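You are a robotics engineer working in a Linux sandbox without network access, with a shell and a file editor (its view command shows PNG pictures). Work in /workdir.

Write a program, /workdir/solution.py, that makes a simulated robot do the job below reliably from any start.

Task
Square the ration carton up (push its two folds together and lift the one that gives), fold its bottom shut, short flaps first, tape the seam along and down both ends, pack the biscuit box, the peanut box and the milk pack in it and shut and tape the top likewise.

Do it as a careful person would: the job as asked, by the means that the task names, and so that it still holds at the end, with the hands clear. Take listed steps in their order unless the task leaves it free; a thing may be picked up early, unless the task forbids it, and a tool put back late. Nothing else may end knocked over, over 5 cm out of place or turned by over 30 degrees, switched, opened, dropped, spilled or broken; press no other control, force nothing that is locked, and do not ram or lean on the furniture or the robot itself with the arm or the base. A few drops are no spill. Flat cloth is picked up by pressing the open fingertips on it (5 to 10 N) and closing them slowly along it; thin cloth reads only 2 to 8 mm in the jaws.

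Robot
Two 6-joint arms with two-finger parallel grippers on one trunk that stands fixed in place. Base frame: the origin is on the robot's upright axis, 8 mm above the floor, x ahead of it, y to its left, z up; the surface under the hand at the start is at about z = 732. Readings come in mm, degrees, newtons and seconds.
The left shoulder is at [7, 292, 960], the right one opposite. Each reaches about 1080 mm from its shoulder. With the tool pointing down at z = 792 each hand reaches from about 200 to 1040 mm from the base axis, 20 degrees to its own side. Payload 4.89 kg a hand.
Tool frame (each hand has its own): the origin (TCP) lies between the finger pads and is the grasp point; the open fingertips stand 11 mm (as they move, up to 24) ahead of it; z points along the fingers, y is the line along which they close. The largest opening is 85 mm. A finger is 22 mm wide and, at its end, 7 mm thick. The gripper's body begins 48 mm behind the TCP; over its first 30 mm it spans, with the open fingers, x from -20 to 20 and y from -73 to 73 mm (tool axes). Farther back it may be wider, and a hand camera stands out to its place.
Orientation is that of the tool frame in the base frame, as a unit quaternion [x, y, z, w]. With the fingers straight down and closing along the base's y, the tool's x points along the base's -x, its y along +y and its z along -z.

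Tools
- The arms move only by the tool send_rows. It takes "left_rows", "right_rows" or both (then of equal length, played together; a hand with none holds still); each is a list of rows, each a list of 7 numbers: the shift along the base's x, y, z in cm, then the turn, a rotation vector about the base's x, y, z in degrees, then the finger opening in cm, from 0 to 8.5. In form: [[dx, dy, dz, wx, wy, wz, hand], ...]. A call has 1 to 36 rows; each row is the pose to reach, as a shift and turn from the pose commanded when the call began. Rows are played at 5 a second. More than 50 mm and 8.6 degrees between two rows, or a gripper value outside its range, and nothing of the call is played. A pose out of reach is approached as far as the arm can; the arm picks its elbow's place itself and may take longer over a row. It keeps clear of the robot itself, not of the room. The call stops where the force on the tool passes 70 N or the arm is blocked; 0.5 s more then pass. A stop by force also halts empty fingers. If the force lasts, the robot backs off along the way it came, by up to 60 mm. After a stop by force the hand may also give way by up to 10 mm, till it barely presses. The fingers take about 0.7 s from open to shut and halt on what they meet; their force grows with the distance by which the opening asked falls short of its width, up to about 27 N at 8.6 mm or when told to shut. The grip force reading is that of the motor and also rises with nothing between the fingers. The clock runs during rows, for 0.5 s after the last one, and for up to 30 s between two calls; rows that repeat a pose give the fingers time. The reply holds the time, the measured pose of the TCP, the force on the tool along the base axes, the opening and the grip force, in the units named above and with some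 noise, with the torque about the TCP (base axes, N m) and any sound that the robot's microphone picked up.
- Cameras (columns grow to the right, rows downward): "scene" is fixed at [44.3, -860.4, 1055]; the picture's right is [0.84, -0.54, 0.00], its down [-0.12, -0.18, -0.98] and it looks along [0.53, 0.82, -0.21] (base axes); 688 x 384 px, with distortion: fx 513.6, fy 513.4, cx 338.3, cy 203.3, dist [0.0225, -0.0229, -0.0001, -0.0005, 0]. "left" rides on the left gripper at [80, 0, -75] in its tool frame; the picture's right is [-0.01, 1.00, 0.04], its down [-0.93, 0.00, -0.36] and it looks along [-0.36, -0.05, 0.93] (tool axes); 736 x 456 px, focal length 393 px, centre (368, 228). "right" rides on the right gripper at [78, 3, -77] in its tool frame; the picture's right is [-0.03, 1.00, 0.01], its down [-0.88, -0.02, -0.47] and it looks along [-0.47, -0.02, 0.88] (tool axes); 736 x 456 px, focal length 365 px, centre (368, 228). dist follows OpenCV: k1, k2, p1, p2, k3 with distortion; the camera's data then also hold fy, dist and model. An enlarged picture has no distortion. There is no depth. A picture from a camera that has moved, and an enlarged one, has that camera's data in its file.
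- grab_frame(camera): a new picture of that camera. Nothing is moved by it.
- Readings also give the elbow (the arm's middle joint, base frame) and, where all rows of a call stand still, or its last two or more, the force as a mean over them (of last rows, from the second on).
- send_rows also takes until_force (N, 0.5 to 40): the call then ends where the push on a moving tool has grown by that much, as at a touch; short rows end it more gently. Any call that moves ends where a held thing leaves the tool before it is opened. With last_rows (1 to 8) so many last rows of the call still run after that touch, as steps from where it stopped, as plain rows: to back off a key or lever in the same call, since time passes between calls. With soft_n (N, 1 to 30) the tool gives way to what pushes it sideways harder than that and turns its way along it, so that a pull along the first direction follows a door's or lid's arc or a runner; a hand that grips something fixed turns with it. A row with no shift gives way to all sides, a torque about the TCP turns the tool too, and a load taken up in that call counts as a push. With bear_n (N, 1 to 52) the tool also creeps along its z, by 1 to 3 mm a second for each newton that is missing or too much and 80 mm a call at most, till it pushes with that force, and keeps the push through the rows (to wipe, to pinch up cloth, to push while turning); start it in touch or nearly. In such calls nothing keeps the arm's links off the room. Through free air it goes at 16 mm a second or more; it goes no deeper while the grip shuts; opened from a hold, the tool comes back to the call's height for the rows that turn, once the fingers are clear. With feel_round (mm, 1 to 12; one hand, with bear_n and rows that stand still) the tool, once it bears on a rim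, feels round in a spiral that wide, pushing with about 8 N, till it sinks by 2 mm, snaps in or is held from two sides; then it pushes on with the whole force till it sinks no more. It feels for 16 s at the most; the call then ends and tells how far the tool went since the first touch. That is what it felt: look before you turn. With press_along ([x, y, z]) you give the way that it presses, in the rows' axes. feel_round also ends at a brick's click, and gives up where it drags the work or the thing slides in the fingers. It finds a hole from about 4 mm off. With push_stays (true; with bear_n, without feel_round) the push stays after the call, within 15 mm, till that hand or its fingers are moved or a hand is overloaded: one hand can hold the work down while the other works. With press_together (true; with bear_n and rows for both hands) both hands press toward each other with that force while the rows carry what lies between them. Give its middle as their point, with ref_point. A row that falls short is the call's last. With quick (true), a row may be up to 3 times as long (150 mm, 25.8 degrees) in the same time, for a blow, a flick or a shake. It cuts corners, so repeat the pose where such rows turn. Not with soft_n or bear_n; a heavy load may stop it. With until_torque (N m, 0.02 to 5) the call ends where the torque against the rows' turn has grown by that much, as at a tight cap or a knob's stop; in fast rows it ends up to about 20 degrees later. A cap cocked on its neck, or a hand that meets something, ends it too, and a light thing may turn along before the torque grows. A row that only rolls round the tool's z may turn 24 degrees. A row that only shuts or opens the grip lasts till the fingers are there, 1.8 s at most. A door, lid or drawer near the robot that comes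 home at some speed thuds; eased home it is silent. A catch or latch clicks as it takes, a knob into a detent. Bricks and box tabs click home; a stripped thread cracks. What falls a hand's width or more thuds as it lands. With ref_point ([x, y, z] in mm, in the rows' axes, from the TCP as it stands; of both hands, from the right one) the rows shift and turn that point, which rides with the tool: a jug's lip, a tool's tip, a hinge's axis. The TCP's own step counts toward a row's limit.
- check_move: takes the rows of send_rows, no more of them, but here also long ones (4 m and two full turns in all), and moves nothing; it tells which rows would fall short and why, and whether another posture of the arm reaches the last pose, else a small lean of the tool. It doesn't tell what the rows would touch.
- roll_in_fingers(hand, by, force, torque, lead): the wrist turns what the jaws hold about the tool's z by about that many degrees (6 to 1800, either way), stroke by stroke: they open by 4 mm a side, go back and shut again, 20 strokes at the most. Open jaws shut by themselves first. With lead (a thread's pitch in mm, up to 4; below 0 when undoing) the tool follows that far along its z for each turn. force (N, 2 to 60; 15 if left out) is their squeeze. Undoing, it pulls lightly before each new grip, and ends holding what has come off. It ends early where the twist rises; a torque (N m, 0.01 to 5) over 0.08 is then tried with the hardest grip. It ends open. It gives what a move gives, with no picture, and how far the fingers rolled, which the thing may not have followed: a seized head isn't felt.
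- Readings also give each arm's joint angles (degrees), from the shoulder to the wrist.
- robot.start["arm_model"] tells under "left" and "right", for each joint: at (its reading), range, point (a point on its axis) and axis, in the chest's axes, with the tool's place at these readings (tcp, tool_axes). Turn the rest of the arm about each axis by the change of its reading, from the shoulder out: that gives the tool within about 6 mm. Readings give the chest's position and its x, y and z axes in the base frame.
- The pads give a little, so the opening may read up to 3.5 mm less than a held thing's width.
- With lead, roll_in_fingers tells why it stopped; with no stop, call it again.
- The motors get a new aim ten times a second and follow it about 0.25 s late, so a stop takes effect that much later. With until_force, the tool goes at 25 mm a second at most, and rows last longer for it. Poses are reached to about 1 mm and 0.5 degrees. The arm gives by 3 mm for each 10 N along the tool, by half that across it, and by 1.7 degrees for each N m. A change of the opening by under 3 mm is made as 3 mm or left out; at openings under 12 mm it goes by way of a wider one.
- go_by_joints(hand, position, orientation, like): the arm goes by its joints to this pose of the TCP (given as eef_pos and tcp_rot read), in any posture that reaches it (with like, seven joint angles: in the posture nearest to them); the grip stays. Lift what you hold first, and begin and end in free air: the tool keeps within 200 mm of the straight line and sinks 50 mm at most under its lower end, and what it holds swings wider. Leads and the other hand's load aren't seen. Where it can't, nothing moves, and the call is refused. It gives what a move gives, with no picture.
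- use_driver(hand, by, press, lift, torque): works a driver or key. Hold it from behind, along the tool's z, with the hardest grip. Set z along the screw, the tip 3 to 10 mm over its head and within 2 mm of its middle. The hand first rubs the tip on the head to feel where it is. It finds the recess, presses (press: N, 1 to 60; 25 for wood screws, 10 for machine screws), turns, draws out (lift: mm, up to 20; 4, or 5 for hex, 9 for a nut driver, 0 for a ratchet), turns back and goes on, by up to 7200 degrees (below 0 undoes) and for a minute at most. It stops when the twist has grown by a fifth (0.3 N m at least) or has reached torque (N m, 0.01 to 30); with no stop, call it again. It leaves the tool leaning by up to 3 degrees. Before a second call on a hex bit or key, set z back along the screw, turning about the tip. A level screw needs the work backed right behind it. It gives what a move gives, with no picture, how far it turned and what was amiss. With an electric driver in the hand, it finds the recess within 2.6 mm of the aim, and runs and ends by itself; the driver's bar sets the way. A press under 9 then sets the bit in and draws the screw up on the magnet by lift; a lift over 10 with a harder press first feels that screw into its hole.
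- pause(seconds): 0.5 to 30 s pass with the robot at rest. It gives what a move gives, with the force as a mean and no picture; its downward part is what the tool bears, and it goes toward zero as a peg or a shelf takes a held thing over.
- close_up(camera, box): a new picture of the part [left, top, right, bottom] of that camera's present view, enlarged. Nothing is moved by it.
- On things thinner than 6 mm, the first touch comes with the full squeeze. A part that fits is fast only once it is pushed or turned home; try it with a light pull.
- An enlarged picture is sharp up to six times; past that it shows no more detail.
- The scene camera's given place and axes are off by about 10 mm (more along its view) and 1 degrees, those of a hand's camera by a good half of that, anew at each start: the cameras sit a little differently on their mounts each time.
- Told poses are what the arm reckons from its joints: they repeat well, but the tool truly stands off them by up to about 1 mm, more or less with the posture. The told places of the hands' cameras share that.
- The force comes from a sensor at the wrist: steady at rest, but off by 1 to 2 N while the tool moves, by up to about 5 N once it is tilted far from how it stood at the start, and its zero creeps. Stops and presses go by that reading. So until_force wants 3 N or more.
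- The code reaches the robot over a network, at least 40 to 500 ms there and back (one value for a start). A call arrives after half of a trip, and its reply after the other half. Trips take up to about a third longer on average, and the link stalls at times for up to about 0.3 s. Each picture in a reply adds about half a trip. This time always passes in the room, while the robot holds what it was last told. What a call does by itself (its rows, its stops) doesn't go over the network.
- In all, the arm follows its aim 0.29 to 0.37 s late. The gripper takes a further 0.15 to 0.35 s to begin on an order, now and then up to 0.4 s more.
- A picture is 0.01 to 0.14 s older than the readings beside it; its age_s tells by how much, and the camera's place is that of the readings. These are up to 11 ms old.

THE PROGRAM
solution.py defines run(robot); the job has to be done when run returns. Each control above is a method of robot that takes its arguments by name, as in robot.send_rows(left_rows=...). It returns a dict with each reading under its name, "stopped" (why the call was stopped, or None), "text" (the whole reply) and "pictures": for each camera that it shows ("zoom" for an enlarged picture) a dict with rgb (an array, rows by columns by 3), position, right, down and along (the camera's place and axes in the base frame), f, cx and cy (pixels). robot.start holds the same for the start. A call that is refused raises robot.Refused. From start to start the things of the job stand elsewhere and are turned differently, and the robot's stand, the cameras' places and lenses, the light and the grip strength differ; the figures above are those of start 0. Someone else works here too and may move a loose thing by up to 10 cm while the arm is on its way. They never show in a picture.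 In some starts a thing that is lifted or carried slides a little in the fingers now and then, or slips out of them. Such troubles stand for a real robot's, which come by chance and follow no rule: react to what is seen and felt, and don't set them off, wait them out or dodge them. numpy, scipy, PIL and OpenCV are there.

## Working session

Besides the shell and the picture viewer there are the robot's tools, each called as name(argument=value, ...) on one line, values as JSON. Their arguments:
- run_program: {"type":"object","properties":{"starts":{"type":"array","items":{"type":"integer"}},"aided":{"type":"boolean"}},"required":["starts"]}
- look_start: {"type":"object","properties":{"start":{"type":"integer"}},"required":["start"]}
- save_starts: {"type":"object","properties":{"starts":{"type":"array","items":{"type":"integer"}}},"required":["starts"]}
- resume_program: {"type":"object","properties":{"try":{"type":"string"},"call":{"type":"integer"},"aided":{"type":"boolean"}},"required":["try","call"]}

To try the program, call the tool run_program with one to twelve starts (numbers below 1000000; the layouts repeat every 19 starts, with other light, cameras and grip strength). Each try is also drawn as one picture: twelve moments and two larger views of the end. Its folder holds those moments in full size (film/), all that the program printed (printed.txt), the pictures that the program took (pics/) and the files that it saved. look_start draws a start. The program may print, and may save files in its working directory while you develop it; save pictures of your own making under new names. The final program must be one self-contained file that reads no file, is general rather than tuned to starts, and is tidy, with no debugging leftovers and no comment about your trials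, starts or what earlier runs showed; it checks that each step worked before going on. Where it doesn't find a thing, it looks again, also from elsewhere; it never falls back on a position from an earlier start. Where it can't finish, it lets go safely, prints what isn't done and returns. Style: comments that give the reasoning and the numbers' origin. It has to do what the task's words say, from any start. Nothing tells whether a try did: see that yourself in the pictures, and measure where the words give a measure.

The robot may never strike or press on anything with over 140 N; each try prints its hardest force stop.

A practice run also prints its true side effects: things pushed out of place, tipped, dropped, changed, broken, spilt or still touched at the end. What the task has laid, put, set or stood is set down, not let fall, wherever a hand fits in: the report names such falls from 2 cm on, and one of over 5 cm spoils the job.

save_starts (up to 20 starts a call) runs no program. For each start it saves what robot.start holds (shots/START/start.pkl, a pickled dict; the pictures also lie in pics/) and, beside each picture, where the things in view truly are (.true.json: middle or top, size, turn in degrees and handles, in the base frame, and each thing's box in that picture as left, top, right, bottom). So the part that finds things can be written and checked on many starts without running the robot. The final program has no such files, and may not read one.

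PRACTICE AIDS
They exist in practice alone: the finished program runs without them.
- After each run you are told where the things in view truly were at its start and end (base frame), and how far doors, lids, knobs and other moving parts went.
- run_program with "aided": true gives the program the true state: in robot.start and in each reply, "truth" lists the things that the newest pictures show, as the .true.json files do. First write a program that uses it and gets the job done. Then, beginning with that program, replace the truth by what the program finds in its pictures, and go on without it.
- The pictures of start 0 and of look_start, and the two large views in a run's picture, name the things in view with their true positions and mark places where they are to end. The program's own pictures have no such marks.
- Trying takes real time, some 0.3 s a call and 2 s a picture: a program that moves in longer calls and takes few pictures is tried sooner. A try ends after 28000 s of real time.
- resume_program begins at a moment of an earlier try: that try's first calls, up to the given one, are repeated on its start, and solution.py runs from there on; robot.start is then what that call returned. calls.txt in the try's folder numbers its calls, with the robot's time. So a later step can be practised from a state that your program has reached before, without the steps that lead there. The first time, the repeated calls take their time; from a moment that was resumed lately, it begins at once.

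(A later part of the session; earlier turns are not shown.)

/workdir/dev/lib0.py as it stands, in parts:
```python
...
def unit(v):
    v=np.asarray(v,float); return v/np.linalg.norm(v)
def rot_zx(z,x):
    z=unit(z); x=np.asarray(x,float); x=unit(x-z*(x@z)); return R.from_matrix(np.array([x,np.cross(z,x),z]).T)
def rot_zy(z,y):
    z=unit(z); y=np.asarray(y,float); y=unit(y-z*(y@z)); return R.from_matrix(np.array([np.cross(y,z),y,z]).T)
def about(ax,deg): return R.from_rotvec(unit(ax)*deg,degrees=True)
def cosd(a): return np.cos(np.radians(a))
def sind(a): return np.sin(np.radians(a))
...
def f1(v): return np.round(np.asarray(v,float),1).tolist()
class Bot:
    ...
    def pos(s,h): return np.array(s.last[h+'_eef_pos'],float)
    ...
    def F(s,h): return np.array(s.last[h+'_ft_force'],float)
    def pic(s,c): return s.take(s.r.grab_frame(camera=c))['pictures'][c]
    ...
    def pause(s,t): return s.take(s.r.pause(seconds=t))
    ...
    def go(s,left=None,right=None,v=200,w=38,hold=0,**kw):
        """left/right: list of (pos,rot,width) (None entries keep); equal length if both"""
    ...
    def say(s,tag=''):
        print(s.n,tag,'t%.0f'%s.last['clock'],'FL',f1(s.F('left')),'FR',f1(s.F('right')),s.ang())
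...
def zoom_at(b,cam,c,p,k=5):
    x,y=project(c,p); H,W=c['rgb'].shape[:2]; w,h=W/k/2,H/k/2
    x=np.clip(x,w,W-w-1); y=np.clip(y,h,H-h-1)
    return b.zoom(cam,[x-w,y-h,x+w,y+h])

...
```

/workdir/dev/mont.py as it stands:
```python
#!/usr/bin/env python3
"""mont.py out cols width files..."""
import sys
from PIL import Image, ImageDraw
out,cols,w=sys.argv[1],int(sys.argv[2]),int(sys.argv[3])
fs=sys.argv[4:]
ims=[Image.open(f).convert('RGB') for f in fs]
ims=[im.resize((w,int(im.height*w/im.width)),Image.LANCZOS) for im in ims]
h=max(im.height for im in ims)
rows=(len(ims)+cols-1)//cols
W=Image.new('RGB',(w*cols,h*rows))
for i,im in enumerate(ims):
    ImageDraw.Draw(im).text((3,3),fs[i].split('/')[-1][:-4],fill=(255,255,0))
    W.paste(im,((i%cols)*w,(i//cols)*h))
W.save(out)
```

View /workdir/dev/all_scene.png

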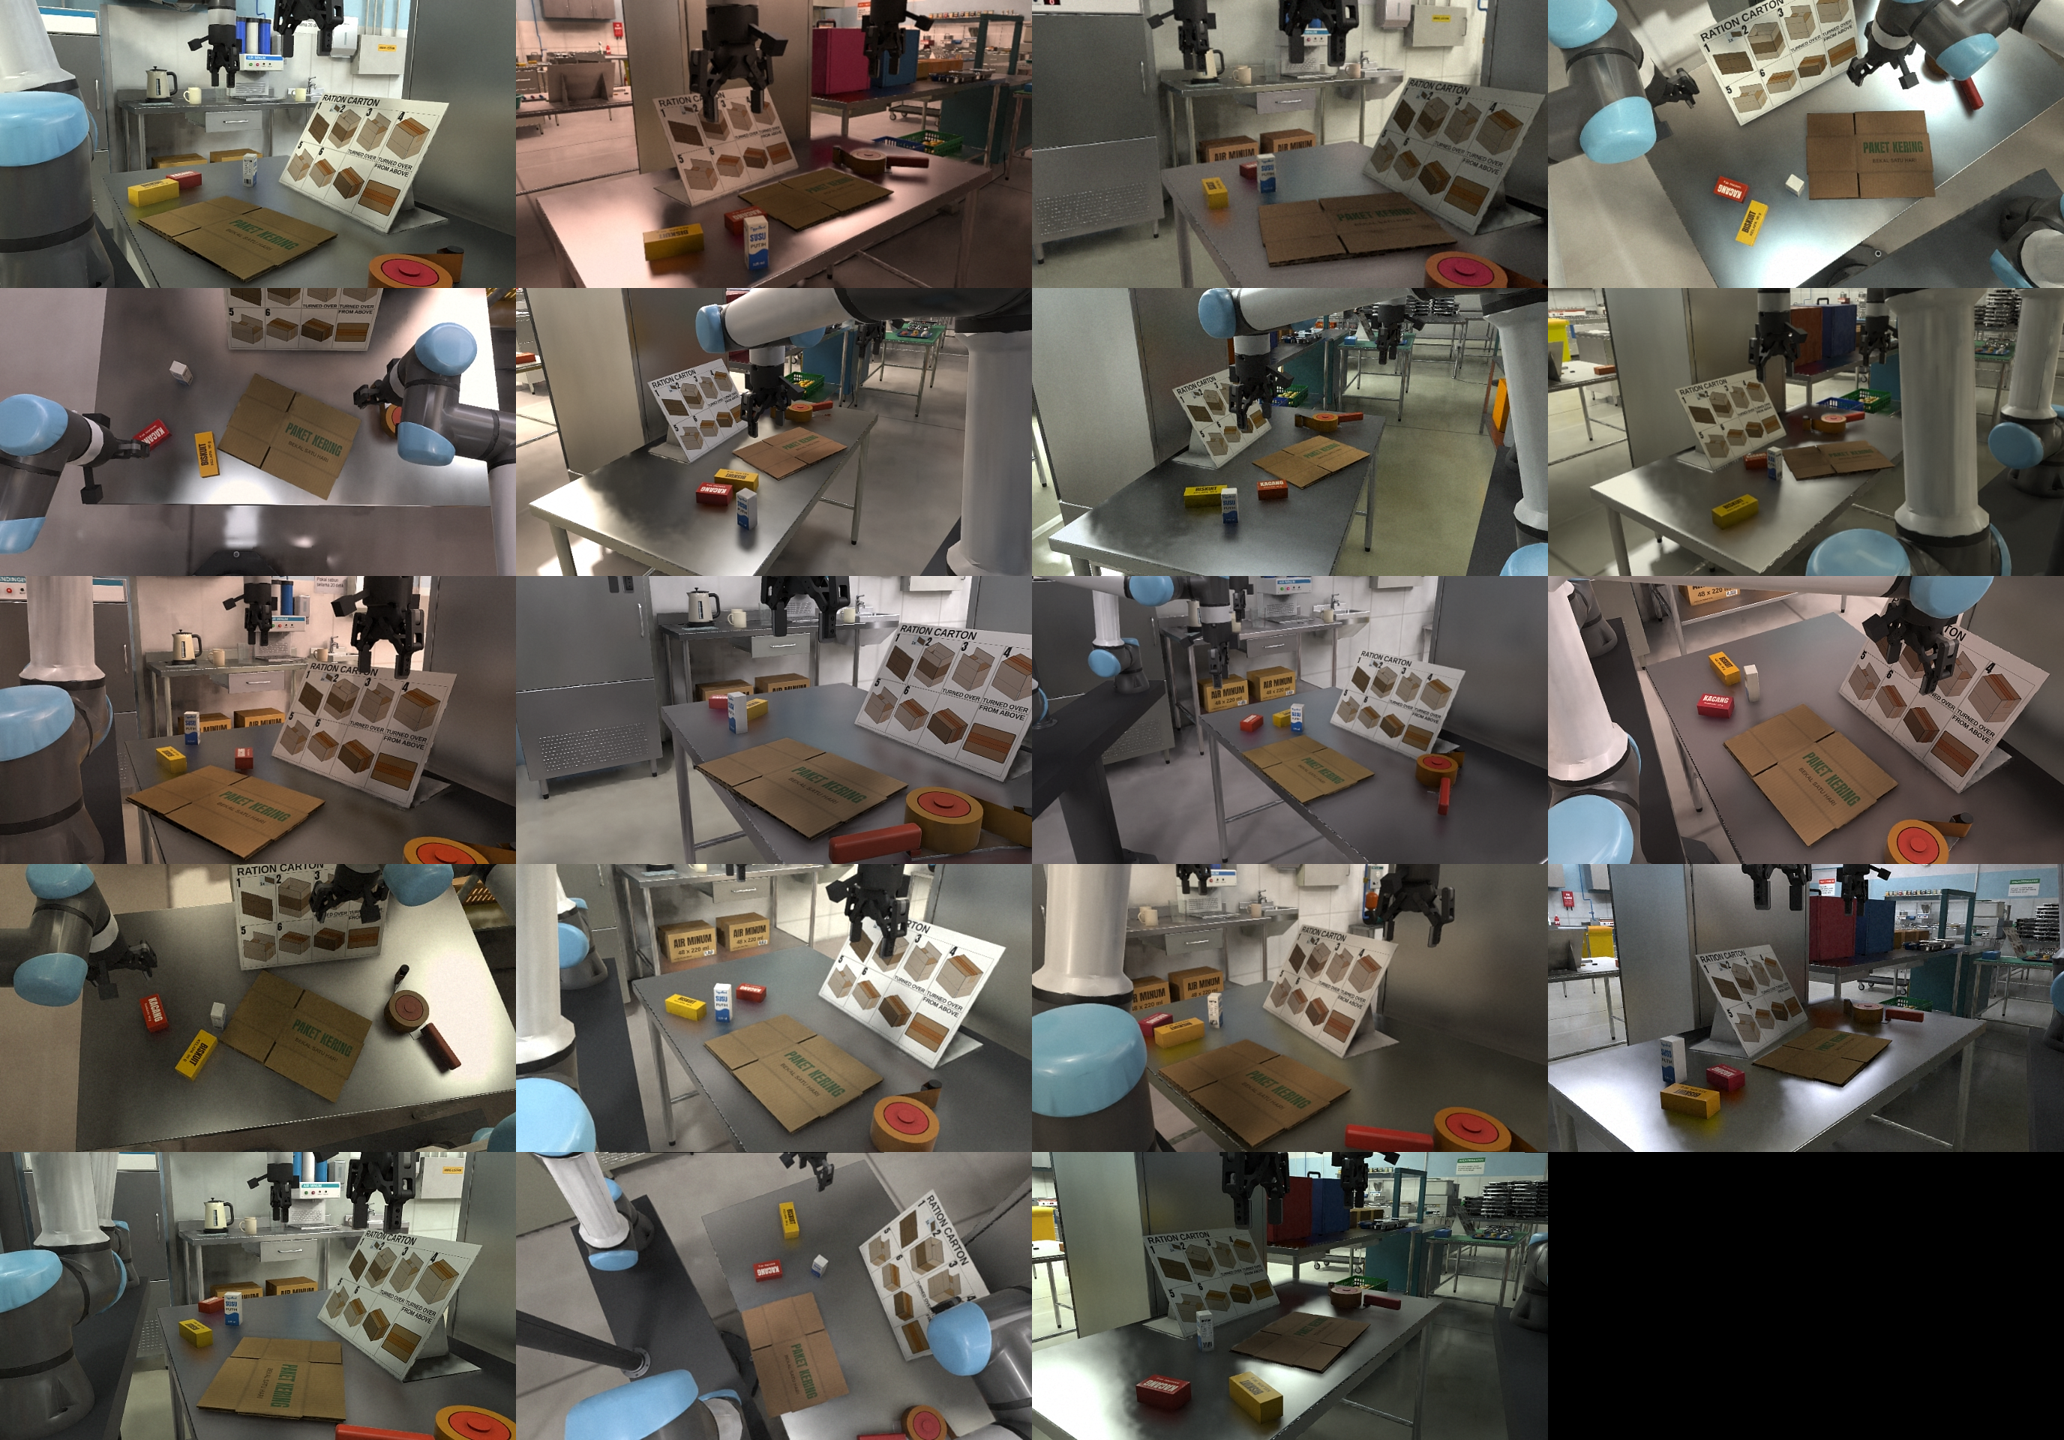

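```bash
cd /workdir && ls runs/002_start0/pics/*.png runs/003_start0/pics/*.png | tr '\n' ' '; cat dev/e1.py; python3 dev/mont.py dev/m.png 3 600 runs/013_start9/pics/0{02_right,09_right,15_zoom,21_zoom,23_zoom,31_zoom}.png
```

```text
runs/002_start0/pics/000_left.png runs/002_start0/pics/000_right.png runs/002_start0/pics/000_scene.png runs/002_start0/pics/001_zoom.png runs/002_start0/pics/002_zoom.png runs/002_start0/pics/003_zoom.png runs/002_start0/pics/004_zoom.png runs/002_start0/pics/005_zoom.png runs/002_start0/pics/007_right.png runs/002_start0/pics/010_right.png runs/002_start0/pics/012_right.png runs/002_start0/pics/013_scene.png runs/002_start0/pics/017_right.png runs/002_start0/pics/018_scene.png runs/002_start0/pics/020_right.png runs/003_start0/pics/000_left.png runs/003_start0/pics/000_right.png runs/003_start0/pics/000_scene.png runs/003_start0/pics/010_scene.png runs/003_start0/pics/017_scene.png runs/003_start0/pics/021_scene.png runs/003_start0/pics/024_scene.png def run(robot):
    t0=time.time()
    b=Bot(robot)
    c=b.T['ration carton']; a=c['yaw']; u=np.array([cosd(a),sind(a),0]); v=np.cross(Z,u)
    o=np.array(c['centre']); o[2]=c['foot_top_z'][0]
    P=lambda x,y,z:o+x*u+y*v+z*Z
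    # closed tip length by touch
    rR=rot_zx(-Z,u); rL=rot_zx(-Z*cosd(30)+u*sind(30),-u)
    b.go(left=tip(P(-125,0,150),rL),right=tip(P(275,0,150),rR))
    b.go(left=tip(P(-125,0,30),rL),right=tip(P(275,0,20),rR))
    b.go(right=tip(P(275,0,-10),rR),v=15,until_force=4); print('touch R',b.pos('right')[2]-o[2],b.F('right'),b.last['right_gripper_width'])
    b.go(right=tip(P(275,0,20),rR)); b.sync('right')
    b.go(left=tip(P(-125,0,-10),rL),v=15,until_force=4); print('touch L',b.pos('left')[2]-o[2],b.F('left'))
    b.go(left=tip(P(-125,0,20),rL)); b.sync('left')
    rL=rot_zx(-Z*cosd(8)+u*sind(8),-u)
    b.go(left=tip(P(-122,0,2.5),rL),right=tip(P(265,0,2),rR),v=50)
    b.pic('scene'); b.say('start')
    b.go(left=tip(P(-117,0,2.5),rL),right=tip(P(259,0,2),rR),v=20); b.say()
    b.go(right=tip(P(245,0,2),rR),v=10,until_force=8); b.say('touch'); print((b.pos('right')-o)@u,(b.pos('left')-o)@u)
    r0=(b.pos('right')-o)@u-105-11
    for th in (4,8,14,22,32,45,60,75):
        b.go(right=tip(P(105+11+r0*cosd(th)-1,0,r0*sind(th)-4),rR),v=40); b.say('th %d'%th)
        if th in(14,45,75): b.pic('scene')
    b.save(); print('real',time.time()-t0)
```

View /workdir/dev/m.png

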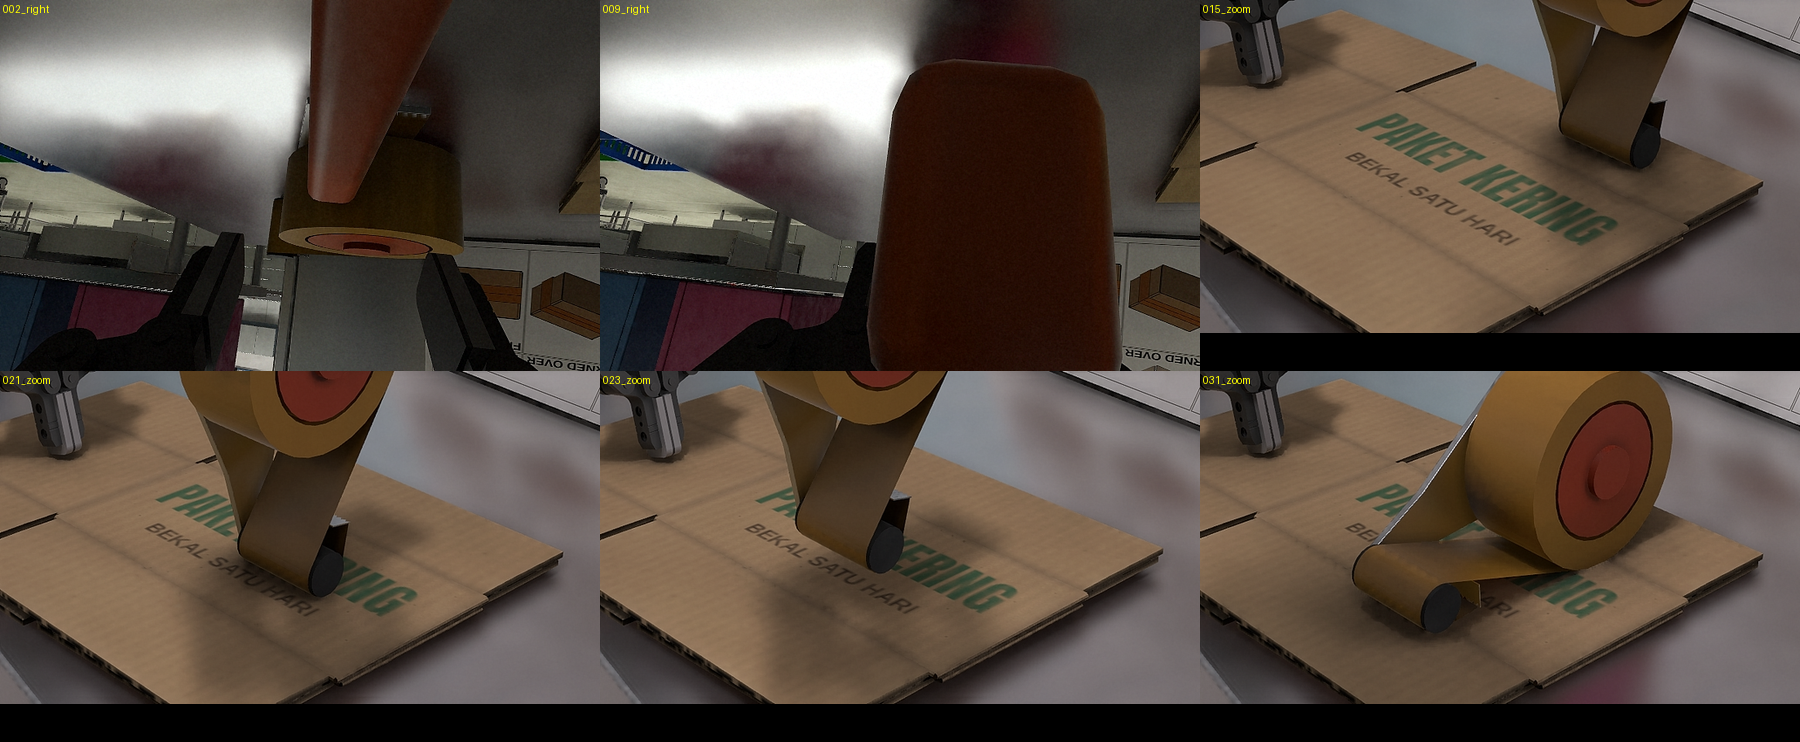

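```bash
cd /workdir && cat > dev/e13.py <<'E'
def frame(b):
    b.pic('scene')
    l,r=np.array(b.T['left wall']['centre']),np.array(b.T['right wall']['centre'])
    u=unit((r-l)*[1,1,0]); o=(l+r)/2; o[2]=737.3
    return o,u,np.cross(Z,u)
def edge(p,r,w=0): return (np.asarray(p)-r.apply([-11,0,24 if w==0 else 11]),r,w)
up=lambda w,d:(w[0]+d*Z,w[1],w[2])
def main(b):
    o,u,v=frame(b); b.say('start'); print(b.T['leaflet'],o)
    P=lambda x,y,z:o+x*u+y*v+z*Z
    def rep(tag): b.pic('scene'); b.say(tag)
    def run2(W,**k): b.go(left=[w[0] for w in W],right=[w[1] for w in W],**k)
    run2([(up(b.cmd['left'],70),up(b.cmd['right'],70))])
    b.go(right=(np.array([600,-520,1050.]),))
    def pin(a,z,w): r=about(Z,a); return (o+r.apply(-71.75*v)+z*Z,r*rot_zx(-Z,u),w)
    b.go(left=[(P(-100,-60,310),rot_zx(-Z,-v),50),pin(0,310,50),pin(0,250,50)]); b.go(left=pin(0,250,0),hold=4); rep('pinched %s'%b.last['left_gripper_width'])
    b.go(left=[pin(-a,250,0) for a in range(10,91,10)],v=100,hold=2); rep('yawed')
    b.go(left=pin(-90,250,40),hold=3); b.go(left=pin(-90,310,40))
    o,u,v=frame(b); print(o,u)   # u toward robot, v to the right
    RR=lambda t:rot_zx(-Z*cosd(t)-v*sind(t),v); RL=lambda t:rot_zx(-Z*cosd(t)+v*sind(t),-v)
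    def lf(al,r=50):
        t=20; x=71.75-r*sind(al)+1.75*cosd(al); z=182+r*cosd(al)+1.75*sind(al)+max(0,22*sind(al+t-110))
        return edge(P(0,-x,z),RL(t)),edge(P(0,x,z),RR(t))
    run2([[up(w,70) for w in lf(-25)],lf(-25)])
    for m in (30,60,80,86,90):
        run2([lf(a) for a in (m-6,m)],v=60,hold=3); rep('lf %d'%m)
    b.pause(10); b.say()
    run2([lf(a) for a in (80,60,40,20)],v=100); rep('rel')
    l,r=lf(20); run2([(up(l,50),(r[0]+50*Z+150*v,))])
    hr=rot_zx(-Z*cosd(30)-u*sind(30),u)
    b.go(left=[edge(P(70,0,260),hr,85)]); b.go(left=edge(P(70,0,195),hr,85),v=60); rep('hold')
    b.go(left=edge(P(70,0,170),hr,85),v=20,until_force=15); rep('hold'); print(b.pos('left')+hr.apply([-11,0,11])-o)
E
cat dev/lib0.py dev/e13.py > solution.py
```

```text
(no output)
```

resume_program(try="012_start9", call=40, aided=true)

```text
start 9: the program ran to its end; ended at 195 s after 31 calls; force stops 0; side effects: wj carton back bottom is still touched; wj carton front bottom is still touched; picture: runs/015_start9/film.png
truly, at the start (base frame, mm): ration carton middle [664.0, -227.0, 739.0], turned -91.0 degrees; biscuit box middle [840.0, 89.0, 756.0], turned -165.0 degrees; ration carton inside top [614.0, -226.0, 811.0], turned -91.0 degrees; peanut box middle [834.0, 228.0, 754.0], turned 133.0 degrees; milk pack middle [739.0, 8.0, 788.0], turned -100.0 degrees; ration carton back bottom flap middle [570.0, -365.0, 748.0], turned to 0.0 degrees (shut 90.0, open 0.0); ration carton right bottom flap middle [573.0, -400.0, 742.0], turned to -0.0 degrees (shut 90.0, open 0.0); ration carton back wall middle [661.0, -367.0, 748.0], turned to 178.0 degrees (shut 90.0, open 0.0); ration carton right wall middle [661.0, -402.0, 742.0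], turned to 2.0 degrees (shut 90.0, open 0.0); red tape gun middle [660.0, -577.0, 766.0], turned -25.0 degrees; ration carton right top flap middle [748.0, -403.0, 742.0], turned to -0.0 degrees (shut 90.0, open 0.0); ration carton back top flap middle [753.0, -368.0, 748.0], turned to 0.0 degrees (shut 90.0, open 0.0); ration carton front bottom flap middle [572.0, -225.0, 739.0], turned to 0.0 degrees (shut 90.0, open 0.0); ration carton left bottom flap middle [577.0, -190.0, 746.0], turned to 0.0 degrees (shut 90.0, open 0.0); ration carton left wall middle [664.0, -192.0, 746.0], turned to 2.0 degrees (shut 90.0, open 0.0); ration carton front top flap middle [755.0, -229.0, 739.0], turned to 0.0 degrees (shut 90.0, open 0.0)
truly, at the end (base frame, mm): ration carton middle [668.0, -155.0, 864.0], turned 178.0 degrees; biscuit box middle [840.0, 89.0, 756.0], turned -165.0 degrees; peanut box middle [834.0, 228.0, 754.0], turned 133.0 degrees; ration carton right bottom flap middle [594.0, -224.0, 916.0], turned to 89.3 degrees (shut 90.0, open 0.0); ration carton right wall middle [559.0, -223.0, 864.0], turned to 89.7 degrees (shut 90.0, open 0.0); ration carton back bottom flap middle [664.0, -263.0, 925.0], turned to 81.2 degrees (shut 90.0, open 0.0); ration carton front bottom flap middle [667.0, -190.0, 923.0], turned to 84.3 degrees (shut 90.0, open 0.0); ration carton back wall middle [663.0, -298.0, 864.0], turned to 90.3 degrees (shut 90.0, open 0.0); ration carton left bottom flap middle [737.0, -229.0, 916.0], turned to 89.3 degrees (shut 90.0, open 0.0); ration carton right top flap middle [559.0, -223.0, 777.0], turned to -0.0 degrees (shut 90.0, open 0.0); ration carton back top flap middle [663.0, -298.0, 773.0], turned to 1.1 degrees (shut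 90.0, open 0.0); ration carton front top flap middle [668.0, -155.0, 773.0], turned to 0.2 degrees (shut 90.0, open 0.0); ration carton left wall middle [772.0, -231.0, 864.0], turned to 89.7 degrees (shut 90.0, open 0.0); ration carton left top flap middle [772.0, -231.0, 777.0], turned to 0.0 degrees (shut 90.0, open 0.0); red tape gun middle [660.0, -577.0, 766.0], turned -25.0 degrees
truly, parts that move: ration carton back bottom flap turns from 90 (shut) to 0 (open) degrees: 0 at the start, 0 to 90.3 on the way, 81.2 at the end; ration carton right bottom flap turns from 90 (shut) to 0 (open) degrees: -0 at the start, -0 to 137.5 on the way, 89.3 at the end; ration carton back wall turns from 90 (shut) to 0 (open) degrees: 178 at the start, 90.1 to 178 on the way, 90.3 at the end; ration carton right wall turns from 90 (shut) to 0 (open) degrees: 2 at the start, 2 to 89.9 on the way, 89.7 at the end; ration carton right top flap turns from 90 (shut) to 0 (open) degrees: -0 at the start, -0 to -0 on the way, -0 at the end; ration carton back top flap turns from 90 (shut) to 0 (open) degrees: 0 at the start, 0 to 1.1 on the way, 1.1 at the end; ration carton front bottom flap turns from 90 (shut) to 0 (open) degrees: 0 at the start, 0 to 90.3 on the way, 84.3 at the end; ration carton left bottom flap turns from 90 (shut) to 0 (open) degrees: 0 at the start, 0 to 136.2 on the way, 89.3 at the end
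1 start t136 FL [-0.3, 0.5, 1.1] FR [0.4, -0.4, -0.4] W 89 B(l,r,f,b) 82 83 0 0 T 0 0 0 0 C [592, -225, 864] y-90.0 t90
{'name': 'leaflet', 'centre': [1063.0, -387.0, 870.0], 'size': [420.0, 193.0, 265.0], 'yaw': -98.0, 'tilt': 0, 'foot_top_z': [737.0, 1003.0], 'n': 1} [ 664.  -227.   737.3]
6 pinched 3.6 t149 FL [0.0, -0.3, 1.2] FR [0.3, -0.4, -0.3] W 88 B(l,r,f,b) 82 83 0 0 T 0 0 0 0 C [593, -225, 864] y-91.0 t90
8 yawed t154 FL [0.3, 0.2, 0.8] FR [0.4, -0.4, -0.3] W 88 B(l,r,f,b) 82 83 0 0 T 0 0 0 0 C [666, -155, 864] y180.0 t90
[ 664.5 -227.   737.3] [-0.99995592  0.00938926  0.        ]
14 lf 30 t164 FL [0.2, 11.9, 1.4] FR [0.3, -11.4, -0.3] W 89 B(l,r,f,b) 83 83 26 26 T 0 0 0 0 C [668, -155, 864] y178.0 t90
16 lf 60 t166 FL [0.7, 6.8, 3.8] FR [0.2, -6.7, 3.5] W 89 B(l,r,f,b) 87 87 56 57 T 0 0 0 0 C [668, -155, 864] y178.0 t90
18 lf 80 t169 FL [-0.5, 6.3, 9.1] FR [0.9, -6.2, 9.0] W 89 B(l,r,f,b) 88 88 75 78 T 0 0 0 0 C [668, -155, 864] y178.0 t90
20 lf 86 t171 FL [0.4, 4.8, 9.6] FR [0.8, -5.0, 9.0] W 89 B(l,r,f,b) 89 89 87 89 T 0 0 0 0 C [668, -155, 864] y178.0 t90
22 lf 90 t173 FL [-1.6, 5.9, 12.1] FR [-2.9, -5.0, 16.1] W 89 B(l,r,f,b) 90 90 90 90 T 0 0 0 0 C [668, -155, 864] y178.0 t90
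23  t184 FL [-1.2, 5.9, 11.9] FR [-2.9, -5.0, 16.3] W 89 B(l,r,f,b) 90 90 90 90 T 0 0 0 0 C [668, -155, 864] y178.0 t90
25 rel t186 FL [0.2, 0.5, 0.5] FR [0.0, -0.6, -0.5] W 89 B(l,r,f,b) 87 87 52 53 T 0 0 0 0 C [668, -155, 864] y178.0 t90
29 hold t193 FL [0.4, -0.1, 11.1] FR [0.3, 0.0, -0.2] W 89 B(l,r,f,b) 88 88 77 74 T 0 0 0 0 C [668, -154, 864] y178.0 t90
   call 30 ["stopped in row 7 (left hand): the force on the tool changed by as much as was asked; the commanded pose now lies on the row's line, as far along as the tool got"]
31 hold t195 FL [-0.8, 0.5, 8.5] FR [0.3, 0.1, -0.3] W 89 B(l,r,f,b) 89 89 84 81 T 0 0 0 1 C [668, -155, 864] y178.0 t90
[-6.92743829e+01  5.89143936e-02  1.96573721e+02]
real 77
```

```bash
cd /workdir && tail -3 runs/015_start9/calls.txt && cat > dev/e14.py <<'E'
def edge(p,r,w=0,x=-11): return (np.asarray(p)-r.apply([x,0,24 if w==0 else 11]),r,w)
up=lambda w,d:(w[0]+d*Z,w[1],w[2])
def main(b):
    sc=b.pic('scene')
    o=np.array([665.5,-226.7,737.3]); u=unit([-213,8,0]); v=np.cross(Z,u)
    P=lambda x,y,z:o+x*u+y*v+z*Z
    hr=rot_zx(-Z*cosd(30)-u*sind(30),u)
    b.go(left=edge(P(85,0,179),hr,85,11),v=30,hold=3); b.pic('scene'); b.say('hold')
    g=b.T['red tape gun']; G=about(Z,g['yaw']); go=np.array(g['centre']); go[2]=o[2]
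    tau=45; gr=rot_zy([sind(tau),0,-cosd(tau)],[0,1,0]); gp=np.array([-72,-16,39.]); roller=np.array([137,-54,28.])
    r0=G*gr; p0=go+G.apply(gp)
    b.go(right=[(p0+120*Z,r0,60),(p0+50*Z,)])
    b.go(right=(p0,),v=40); b.go(right=(None,None,0),hold=4); b.say('grip %s'%b.last['right_gripper_width'])
    def gun(p,el,d=u):
        gx=-(d*cosd(el)+Z*sind(el)); gz=np.cross(Z,d); Gr=rot_zx(gz,gx)
        return (p+Gr.apply(gp-roller),Gr*gr,0)
    b.go(right=[(p0+200*Z,),gun(P(-140,200,160),80),gun(P(-140,0,130),80)],hold=4); F0=b.F('right')
    def rep(t,pic=True):
        if pic: zoom_at(b,'scene',sc,P(0,0,170),1.6)
        b.say(t+' dF %s'%f1(b.F('right')-F0))
    rep('ready')
    b.go(right=gun(P(-110,0,130),80),v=15,until_force=5); s=-140+(b.pos('right')-gun(P(-140,0,130),80)[0])@u; print('touch',s)
    s+=3
    b.go(right=gun(P(s,0,130),80),v=15,hold=3); rep('press'); b.pic('left')
    b.go(right=gun(P(s,0,160),80),v=30,hold=3); rep('160',0)
    b.go(right=gun(P(s,0,182),80),v=30,hold=3); rep('182')
    b.go(right=[gun(P(s+11-11*cosd(a),0,182+11*sind(a)),80) for a in (20,45,70,90)],v=30,hold=3); rep('corner'); b.pic('left')
    b.go(right=gun(P(-70,0,193),80),v=30,hold=3); rep('-70'); b.pic('left')
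    b.go(right=gun(P(-20,0,193),85),v=30,hold=3); rep('-20'); b.pic('left')
    print(list(b.T))
E
cat dev/lib0.py dev/e14.py > solution.py
```

```text
69 192.8 s grab_frame
70 195.0 s send_rows
71 195.1 s grab_frame
```

resume_program(try="015_start9", call=71, aided=true)

```text
start 9: the program ran to its end; ended at 232 s after 24 calls; force stops 0; side effects: wj carton back bottom is still touched; wj carton front bottom is still touched; wj gun is still touched; picture: runs/016_start9/film.png
truly, at the start (base frame, mm): ration carton middle [664.0, -227.0, 739.0], turned -91.0 degrees; biscuit box middle [840.0, 89.0, 756.0], turned -165.0 degrees; ration carton inside top [614.0, -226.0, 811.0], turned -91.0 degrees; peanut box middle [834.0, 228.0, 754.0], turned 133.0 degrees; milk pack middle [739.0, 8.0, 788.0], turned -100.0 degrees; ration carton back bottom flap middle [570.0, -365.0, 748.0], turned to 0.0 degrees (shut 90.0, open 0.0); ration carton right bottom flap middle [573.0, -400.0, 742.0], turned to -0.0 degrees (shut 90.0, open 0.0); ration carton back wall middle [661.0, -367.0, 748.0], turned to 178.0 degrees (shut 90.0, open 0.0); ration carton right wall middle [661.0, -402.0, 742.0], turned to 2.0 degrees (shut 90.0, open 0.0); red tape gun middle [660.0, -577.0, 766.0], turned -25.0 degrees; ration carton right top flap middle [748.0, -403.0, 742.0], turned to -0.0 degrees (shut 90.0, open 0.0); ration carton back top flap middle [753.0, -368.0, 748.0], turned to 0.0 degrees (shut 90.0, open 0.0); ration carton front bottom flap middle [572.0, -225.0, 739.0], turned to 0.0 degrees (shut 90.0, open 0.0); ration carton left bottom flap middle [577.0, -190.0, 746.0], turned to 0.0 degrees (shut 90.0, open 0.0); ration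 carton left wall middle [664.0, -192.0, 746.0], turned to 2.0 degrees (shut 90.0, open 0.0); ration carton front top flap middle [755.0, -229.0, 739.0], turned to 0.0 degrees (shut 90.0, open 0.0)
truly, at the end (base frame, mm): ration carton middle [670.0, -152.0, 864.0], turned 178.0 degrees; biscuit box middle [840.0, 89.0, 756.0], turned -165.0 degrees; ration carton inside top [667.0, -224.0, 914.0], turned 178.0 degrees; peanut box middle [834.0, 228.0, 754.0], turned 133.0 degrees; milk pack middle [739.0, 8.0, 788.0], turned -100.0 degrees; ration carton right bottom flap middle [595.0, -222.0, 916.0], turned to 90.0 degrees (shut 90.0, open 0.0); ration carton right wall middle [560.0, -220.0, 864.0], turned to 89.2 degrees (shut 90.0, open 0.0); ration carton back bottom flap middle [664.0, -260.0, 919.0], turned to 90.4 degrees (shut 90.0, open 0.0); ration carton front bottom flap middle [669.0, -188.0, 919.0], turned to 90.3 degrees (shut 90.0, open 0.0); red tape gun middle [730.0, -228.0, 1080.0], turned 29.0 degrees; ration carton back wall middle [663.0, -296.0, 864.0], turned to 90.8 degrees (shut 90.0, open 0.0); ration carton right top flap middle [560.0, -220.0, 776.0], turned to -0.0 degrees (shut 90.0, open 0.0); ration carton back top flap middle [663.0, -296.0, 773.0], turned to -0.8 degrees (shut 90.0, open 0.0); ration carton front top flap middle [670.0, -154.0, 773.0], turned to 1.8 degrees (shut 90.0, open 0.0); ration carton left wall middle [773.0, -228.0, 864.0], turned to 89.2 degrees (shut 90.0, open 0.0)
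truly, parts that move: ration carton back bottom flap turns from 90 (shut) to 0 (open) degrees: 0 at the start, 0 to 90.4 on the way, 90.4 at the end; ration carton right bottom flap turns from 90 (shut) to 0 (open) degrees: -0 at the start, -0 to 90 on the way, 90 at the end; ration carton back wall turns from 90 (shut) to 0 (open) degrees: 178 at the start, 90.1 to 178 on the way, 90.8 at the end; ration carton right wall turns from 90 (shut) to 0 (open) degrees: 2 at the start, 2 to 89.9 on the way, 89.2 at the end; ration carton right top flap turns from 90 (shut) to 0 (open) degrees: -0 at the start, -0 to -0 on the way, -0 at the end; ration carton back top flap turns from 90 (shut) to 0 (open) degrees: 0 at the start, -0.8 to 1.1 on the way, -0.8 at the end; ration carton front bottom flap turns from 90 (shut) to 0 (open) degrees: 0 at the start, 0 to 90.3 on the way, 90.3 at the end; ration carton left bottom flap turns from 90 (shut) to 0 (open) degrees: 0 at the start, 0 to 90.1 on the way, 90.1 at the end
3 hold t197 FL [-5.5, -0.9, 14.0] FR [0.1, -0.1, -0.3] W 89 B(l,r,f,b) 89 89 89 90 T 0 0 - 0 C [670, -153, 864] y178.0 t90
6 grip 22.0 t207 FL [-5.9, 0.5, 14.4] FR [2.2, -0.2, 1.6] W 89 B(l,r,f,b) 89 89 89 90 T 0 0 - 0 C [670, -153, 864] y178.0 t90
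8 ready dF [0.0, 0.0, 0.0] t213 FL [-5.2, -0.1, 14.0] FR [0.2, -0.8, -5.5] W 89 B(l,r,f,b) 89 89 89 90 T 0 0 - 0 C [670, -153, 864] y178.0 t90
touch -110.77303352026061
   call 10 ['heard: rip']
11 press dF [4.3, 0.3, 0.4] t218 FL [-5.3, -0.2, 14.0] FR [4.5, -0.5, -5.1] W 89 B(l,r,f,b) 89 89 89 90 T 0 0 - 0 C [670, -153, 864] y178.0 t90
   call 13 ['heard: rip']
13 160 dF [4.0, 0.1, -1.0] t221 FL [-5.2, -0.1, 14.2] FR [4.2, -0.7, -6.5] W 89 B(l,r,f,b) 89 89 89 90 T 0? 0 1 0 C [670, -153, 864] y178.0 t90
   call 14 ['heard: rip']
15 182 dF [4.1, 0.3, -0.4] t223 FL [-5.1, -0.2, 14.4] FR [4.3, -0.5, -5.9] W 89 B(l,r,f,b) 89 89 89 90 T 0? 0 1 0 C [670, -153, 864] y178.0 t90
   call 16 ['heard: rip']
17 corner dF [5.3, 0.4, 2.2] t226 FL [-5.1, -0.4, 14.1] FR [5.5, -0.4, -3.3] W 89 B(l,r,f,b) 89 89 89 90 T 0? 0 1 0 C [670, -153, 864] y178.0 t90
   call 19 ['heard: rip']
20 -70 dF [2.2, 0.6, 14.3] t229 FL [-4.2, -1.0, 13.0] FR [2.4, -0.2, 8.8] W 89 B(l,r,f,b) 90 90 90 90 T 0? 0 1 0 C [670, -152, 864] y178.0 t90
   call 22 ['heard: rip']
23 -20 dF [2.1, 0.5, 16.8] t232 FL [-4.2, -0.9, 12.8] FR [2.3, -0.3, 11.3] W 89 B(l,r,f,b) 90 90 90 90 T 0? 0 1 0 C [670, -152, 864] y178.0 t90
['ration carton', 'right bottom flap', 'right wall', 'back bottom flap', 'front bottom flap', 'back wall', 'left bottom flap', 'right top flap', 'back top flap', 'left wall', 'left top flap', 'red tape gun', 'inside', 'leaflet', 'biscuit box', 'milk pack', 'front top flap']
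real 68
```

```bash
cd /workdir && ls runs/016_start9/pics/*.png | tr '\n' ' '; python3 dev/mont.py dev/m.png 3 620 $(ls runs/016_start9/pics/*.png | tail -9); tail -22 runs/016_start9/calls.txt | tr '\n' ';'
```

```text
runs/016_start9/pics/096_scene.png runs/016_start9/pics/097_scene.png runs/016_start9/pics/099_scene.png runs/016_start9/pics/105_zoom.png runs/016_start9/pics/108_zoom.png runs/016_start9/pics/109_left.png runs/016_start9/pics/112_zoom.png runs/016_start9/pics/115_zoom.png runs/016_start9/pics/116_left.png runs/016_start9/pics/118_zoom.png runs/016_start9/pics/119_left.png runs/016_start9/pics/121_zoom.png runs/016_start9/pics/122_left.png 74 197.5 s grab_frame;75 202.0 s send_rows;76 204.2 s send_rows;77 206.7 s send_rows;78 213.3 s send_rows;79 213.5 s close_up;80 216.4 s send_rows;81 218.1 s send_rows;82 218.2 s close_up;83 218.4 s grab_frame;84 221.0 s send_rows;85 223.2 s send_rows;86 223.4 s close_up;87 225.7 s send_rows;88 225.8 s close_up;89 226.1 s grab_frame;90 228.6 s send_rows;91 228.8 s close_up;92 229.0 s grab_frame;93 231.7 s send_rows;94 231.9 s close_up;95 232.1 s grab_frame;
```

View /workdir/dev/m.png

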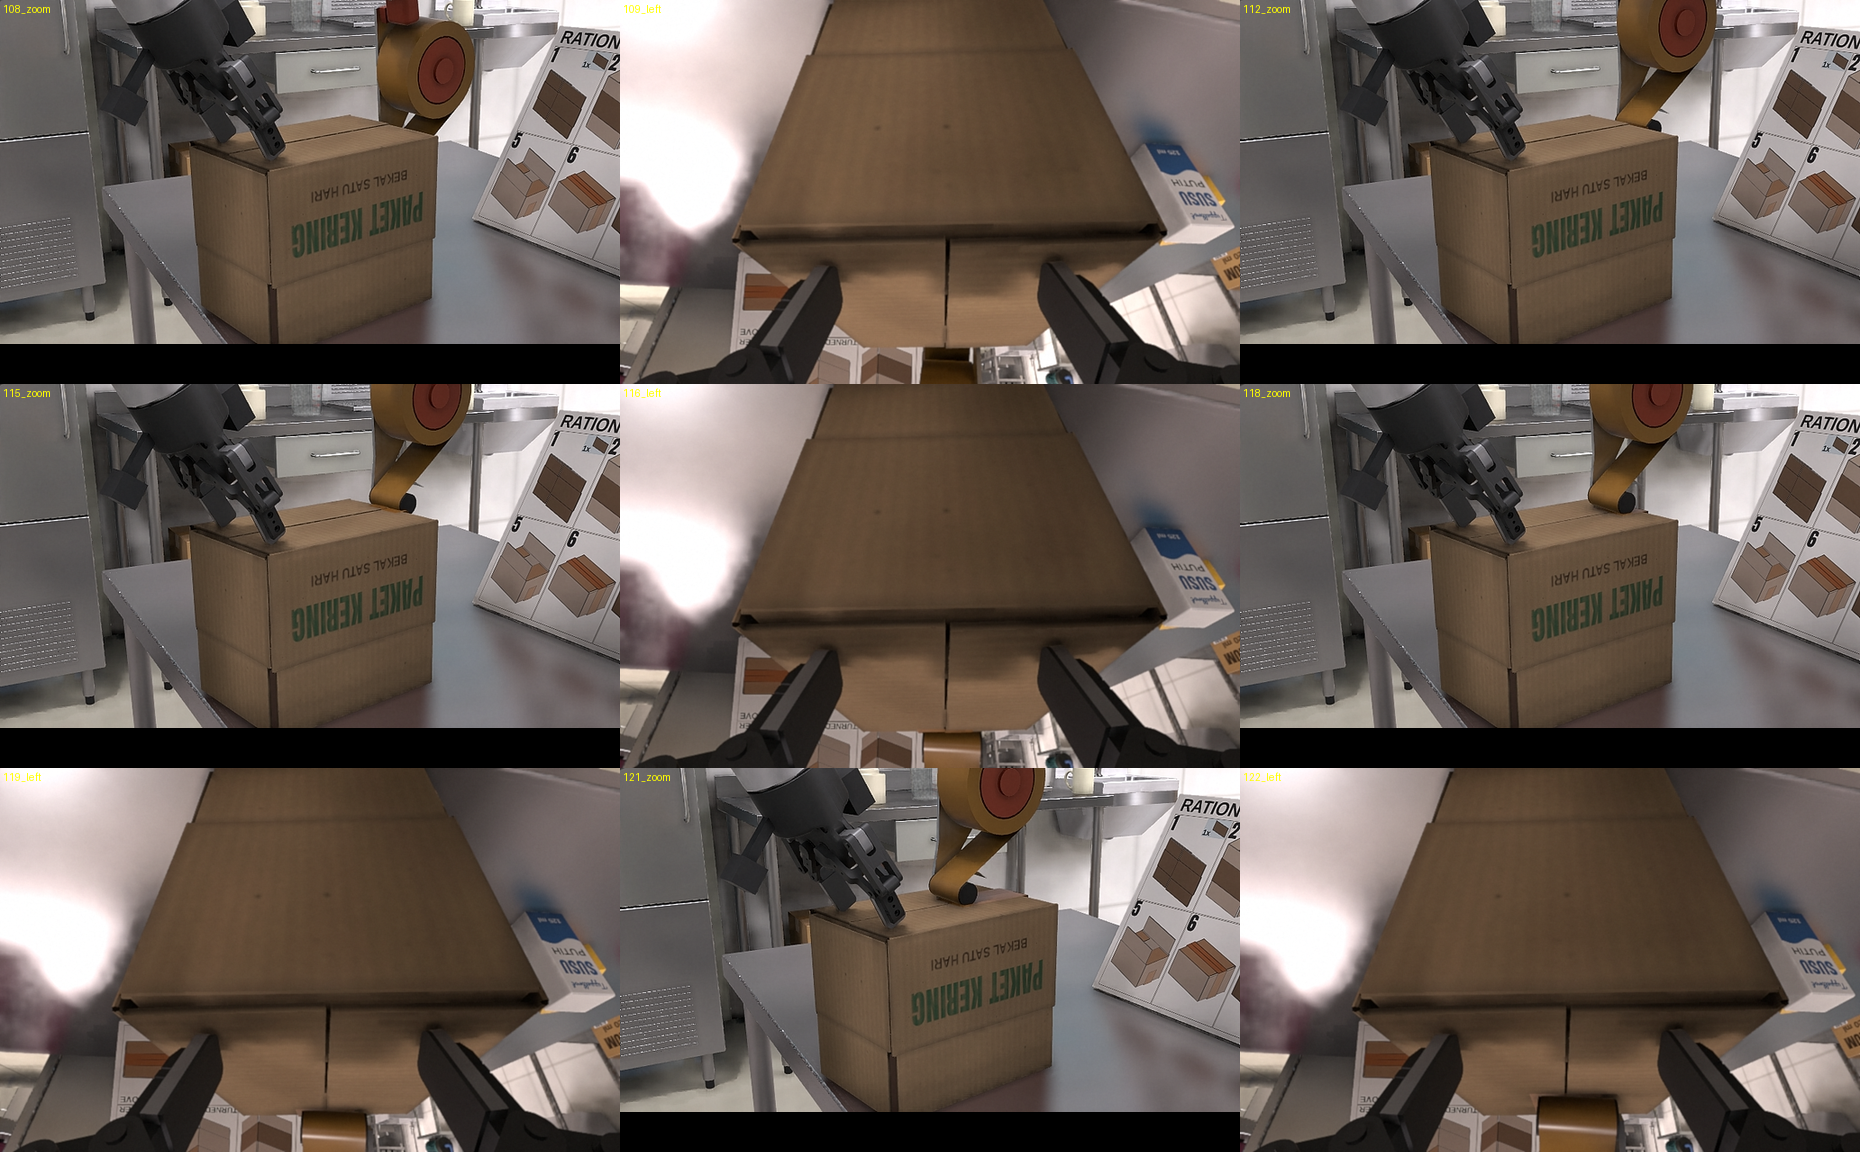

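```bash
cd /workdir
cat > dev/e15.py <<'E'
def edge(p,r,w=0,x=-11): return (np.asarray(p)-r.apply([x,0,24 if w==0 else 11]),r,w)
up=lambda w,d:(w[0]+d*Z,w[1],w[2])
def main(b):
    sc=b.pic('scene')
    o=np.array([665.5,-226.7,737.3]); u=unit([-213,8,0]); v=np.cross(Z,u)
    P=lambda x,y,z:o+x*u+y*v+z*Z
    tau=45; gr=rot_zy([sind(tau),0,-cosd(tau)],[0,1,0]); gp=np.array([-72,-16,39.]); roller=np.array([137,-54,28.])
    def gun(p,el,d=u):
        gx=-(d*cosd(el)+Z*sind(el)); gz=np.cross(Z,d); Gr=rot_zx(gz,gx)
        return (p+Gr.apply(gp-roller),Gr*gr,0)
    hr=rot_zx(-Z*cosd(30)-u*sind(30),u)
    b.cmd['left']=list(edge(P(85,0,179),hr,85,11)); b.cmd['right']=list(gun(P(-20,0,193),85)); F0=np.array([.2,-.8,-5.5])
    def rep(t,pic=True):
        if pic: zoom_at(b,'scene',sc,P(30,0,170),1.6)
        b.say(t+' dF %s'%f1(b.F('right')-F0))
    b.go(left=edge(P(85,0,240),hr,85,11),v=60); rep('left off')
    r2=rot_zx(-Z*cosd(45)+v*sind(45),-v)
    b.go(left=[edge(P(60,-120,260),r2,85,11),edge(P(-40,-120,260),r2,85,11)]); b.pic('left')
    b.go(right=gun(P(100,0,193),60),v=50,hold=3); rep('100'); b.pic('left')
    b.go(left=edge(P(-40,-50,200),r2,85,11)); b.go(left=edge(P(-40,-50,180),r2,85,11),v=30)
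    b.go(right=[gun(P(110+12*sind(a),0,182+11*cosd(a)),60-a/4) for a in (0,20,45,70,90)],v=60,hold=3); rep('corner')
    for z,s in ((170,124),(160,122),(150,120),(140,118),(125,116)):
        b.go(right=gun(P(s,0,z),37),v=30,hold=3); rep('z %d'%z,z==125)
    b.go(right=gun(P(140,0,125),37),v=30,hold=3); rep('off')
    b.go(right=gun(P(170,0,125),37),v=30,hold=3); rep('off')
    b.go(right=gun(P(170,0,160),65),v=60,hold=3); rep('tilt')
    b.go(right=gun(P(170,0,260),85),v=60,hold=3); rep('up')
    b.go(left=edge(P(-40,-120,260),r2,85,11)); b.pic('left')
    r3=rot_zx(-Z*cosd(15)+u*sind(15),-u+v*-1)
    b.go(left=edge(P(-150,-80,300),r3,85,11)); b.pic('left'); rep('end')
    print(list(b.T))
E
cat dev/lib0.py dev/e15.py > solution.py
```

```text
(no output)
```

resume_program(try="016_start9", call=95, aided=true)

```text
start 9: the program ran to its end; ended at 234 s after 3 calls; force stops 0; side effects: wj gun is still touched; picture: runs/017_start9/film.png
truly, at the start (base frame, mm): ration carton middle [664.0, -227.0, 739.0], turned -91.0 degrees; biscuit box middle [840.0, 89.0, 756.0], turned -165.0 degrees; ration carton inside top [614.0, -226.0, 811.0], turned -91.0 degrees; peanut box middle [834.0, 228.0, 754.0], turned 133.0 degrees; milk pack middle [739.0, 8.0, 788.0], turned -100.0 degrees; ration carton back bottom flap middle [570.0, -365.0, 748.0], turned to 0.0 degrees (shut 90.0, open 0.0); ration carton right bottom flap middle [573.0, -400.0, 742.0], turned to -0.0 degrees (shut 90.0, open 0.0); ration carton back wall middle [661.0, -367.0, 748.0], turned to 178.0 degrees (shut 90.0, open 0.0); ration carton right wall middle [661.0, -402.0, 742.0], turned to 2.0 degrees (shut 90.0, open 0.0); red tape gun middle [660.0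, -577.0, 766.0], turned -25.0 degrees; ration carton right top flap middle [748.0, -403.0, 742.0], turned to -0.0 degrees (shut 90.0, open 0.0); ration carton back top flap middle [753.0, -368.0, 748.0], turned to 0.0 degrees (shut 90.0, open 0.0); ration carton front bottom flap middle [572.0, -225.0, 739.0], turned to 0.0 degrees (shut 90.0, open 0.0); ration carton left bottom flap middle [577.0, -190.0, 746.0], turned to 0.0 degrees (shut 90.0, open 0.0); ration carton left wall middle [664.0, -192.0, 746.0], turned to 2.0 degrees (shut 90.0, open 0.0); ration carton front top flap middle [755.0, -229.0, 739.0], turned to 0.0 degrees (shut 90.0, open 0.0)
truly, at the end (base frame, mm): ration carton middle [670.0, -153.0, 864.0], turned 178.0 degrees; biscuit box middle [840.0, 89.0, 756.0], turned -165.0 degrees; ration carton inside top [667.0, -225.0, 914.0], turned 178.0 degrees; peanut box middle [834.0, 228.0, 754.0], turned 133.0 degrees; milk pack middle [739.0, 8.0, 788.0], turned -100.0 degrees; ration carton right bottom flap middle [595.0, -222.0, 916.0], turned to 90.0 degrees (shut 90.0, open 0.0); ration carton right wall middle [560.0, -221.0, 864.0], turned to 89.2 degrees (shut 90.0, open 0.0); ration carton back bottom flap middle [664.0, -261.0, 919.0], turned to 90.4 degrees (shut 90.0, open 0.0); ration carton front bottom flap middle [669.0, -189.0, 919.0], turned to 90.3 degrees (shut 90.0, open 0.0); red tape gun middle [730.0, -228.0, 1079.0], turned 30.0 degrees; ration carton back wall middle [663.0, -296.0, 864.0], turned to 90.8 degrees (shut 90.0, open 0.0); ration carton right top flap middle [560.0, -221.0, 777.0], turned to -0.0 degrees (shut 90.0, open 0.0); ration carton left wall middle [773.0, -229.0, 864.0], turned to 89.2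 degrees (shut 90.0, open 0.0); ration carton back top flap middle [663.0, -297.0, 773.0], turned to -0.4 degrees (shut 90.0, open 0.0); ration carton front top flap middle [670.0, -154.0, 773.0], turned to 1.4 degrees (shut 90.0, open 0.0)
truly, parts that move: ration carton back bottom flap turns from 90 (shut) to 0 (open) degrees: 0 at the start, 0 to 90.4 on the way, 90.4 at the end; ration carton right bottom flap turns from 90 (shut) to 0 (open) degrees: -0 at the start, -0 to 90 on the way, 90 at the end; ration carton back wall turns from 90 (shut) to 0 (open) degrees: 178 at the start, 90.3 to 178 on the way, 90.8 at the end; ration carton right wall turns from 90 (shut) to 0 (open) degrees: 2 at the start, 2 to 89.7 on the way, 89.2 at the end; ration carton right top flap turns from 90 (shut) to 0 (open) degrees: -0 at the start, -0 to -0 on the way, -0 at the end; ration carton back top flap turns from 90 (shut) to 0 (open) degrees: 0 at the start, -0.8 to 1.1 on the way, -0.4 at the end; ration carton front bottom flap turns from 90 (shut) to 0 (open) degrees: 0 at the start, 0 to 90.3 on the way, 90.3 at the end; ration carton left bottom flap turns from 90 (shut) to 0 (open) degrees: 0 at the start, 0 to 90.1 on the way, 90.1 at the end
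   call 2 ['stopped in row 4 (left hand): the held thing left the tool; the commanded pose is now the measured one']
ABORT
3  t234 FL [-0.3, 0.0, 0.4] FR [0.3, -0.4, -4.0] W 89 B(l,r,f,b) 90 90 90 90 T - 0 1 0 C [670, -153, 864] y178.0 t90
real 5
```

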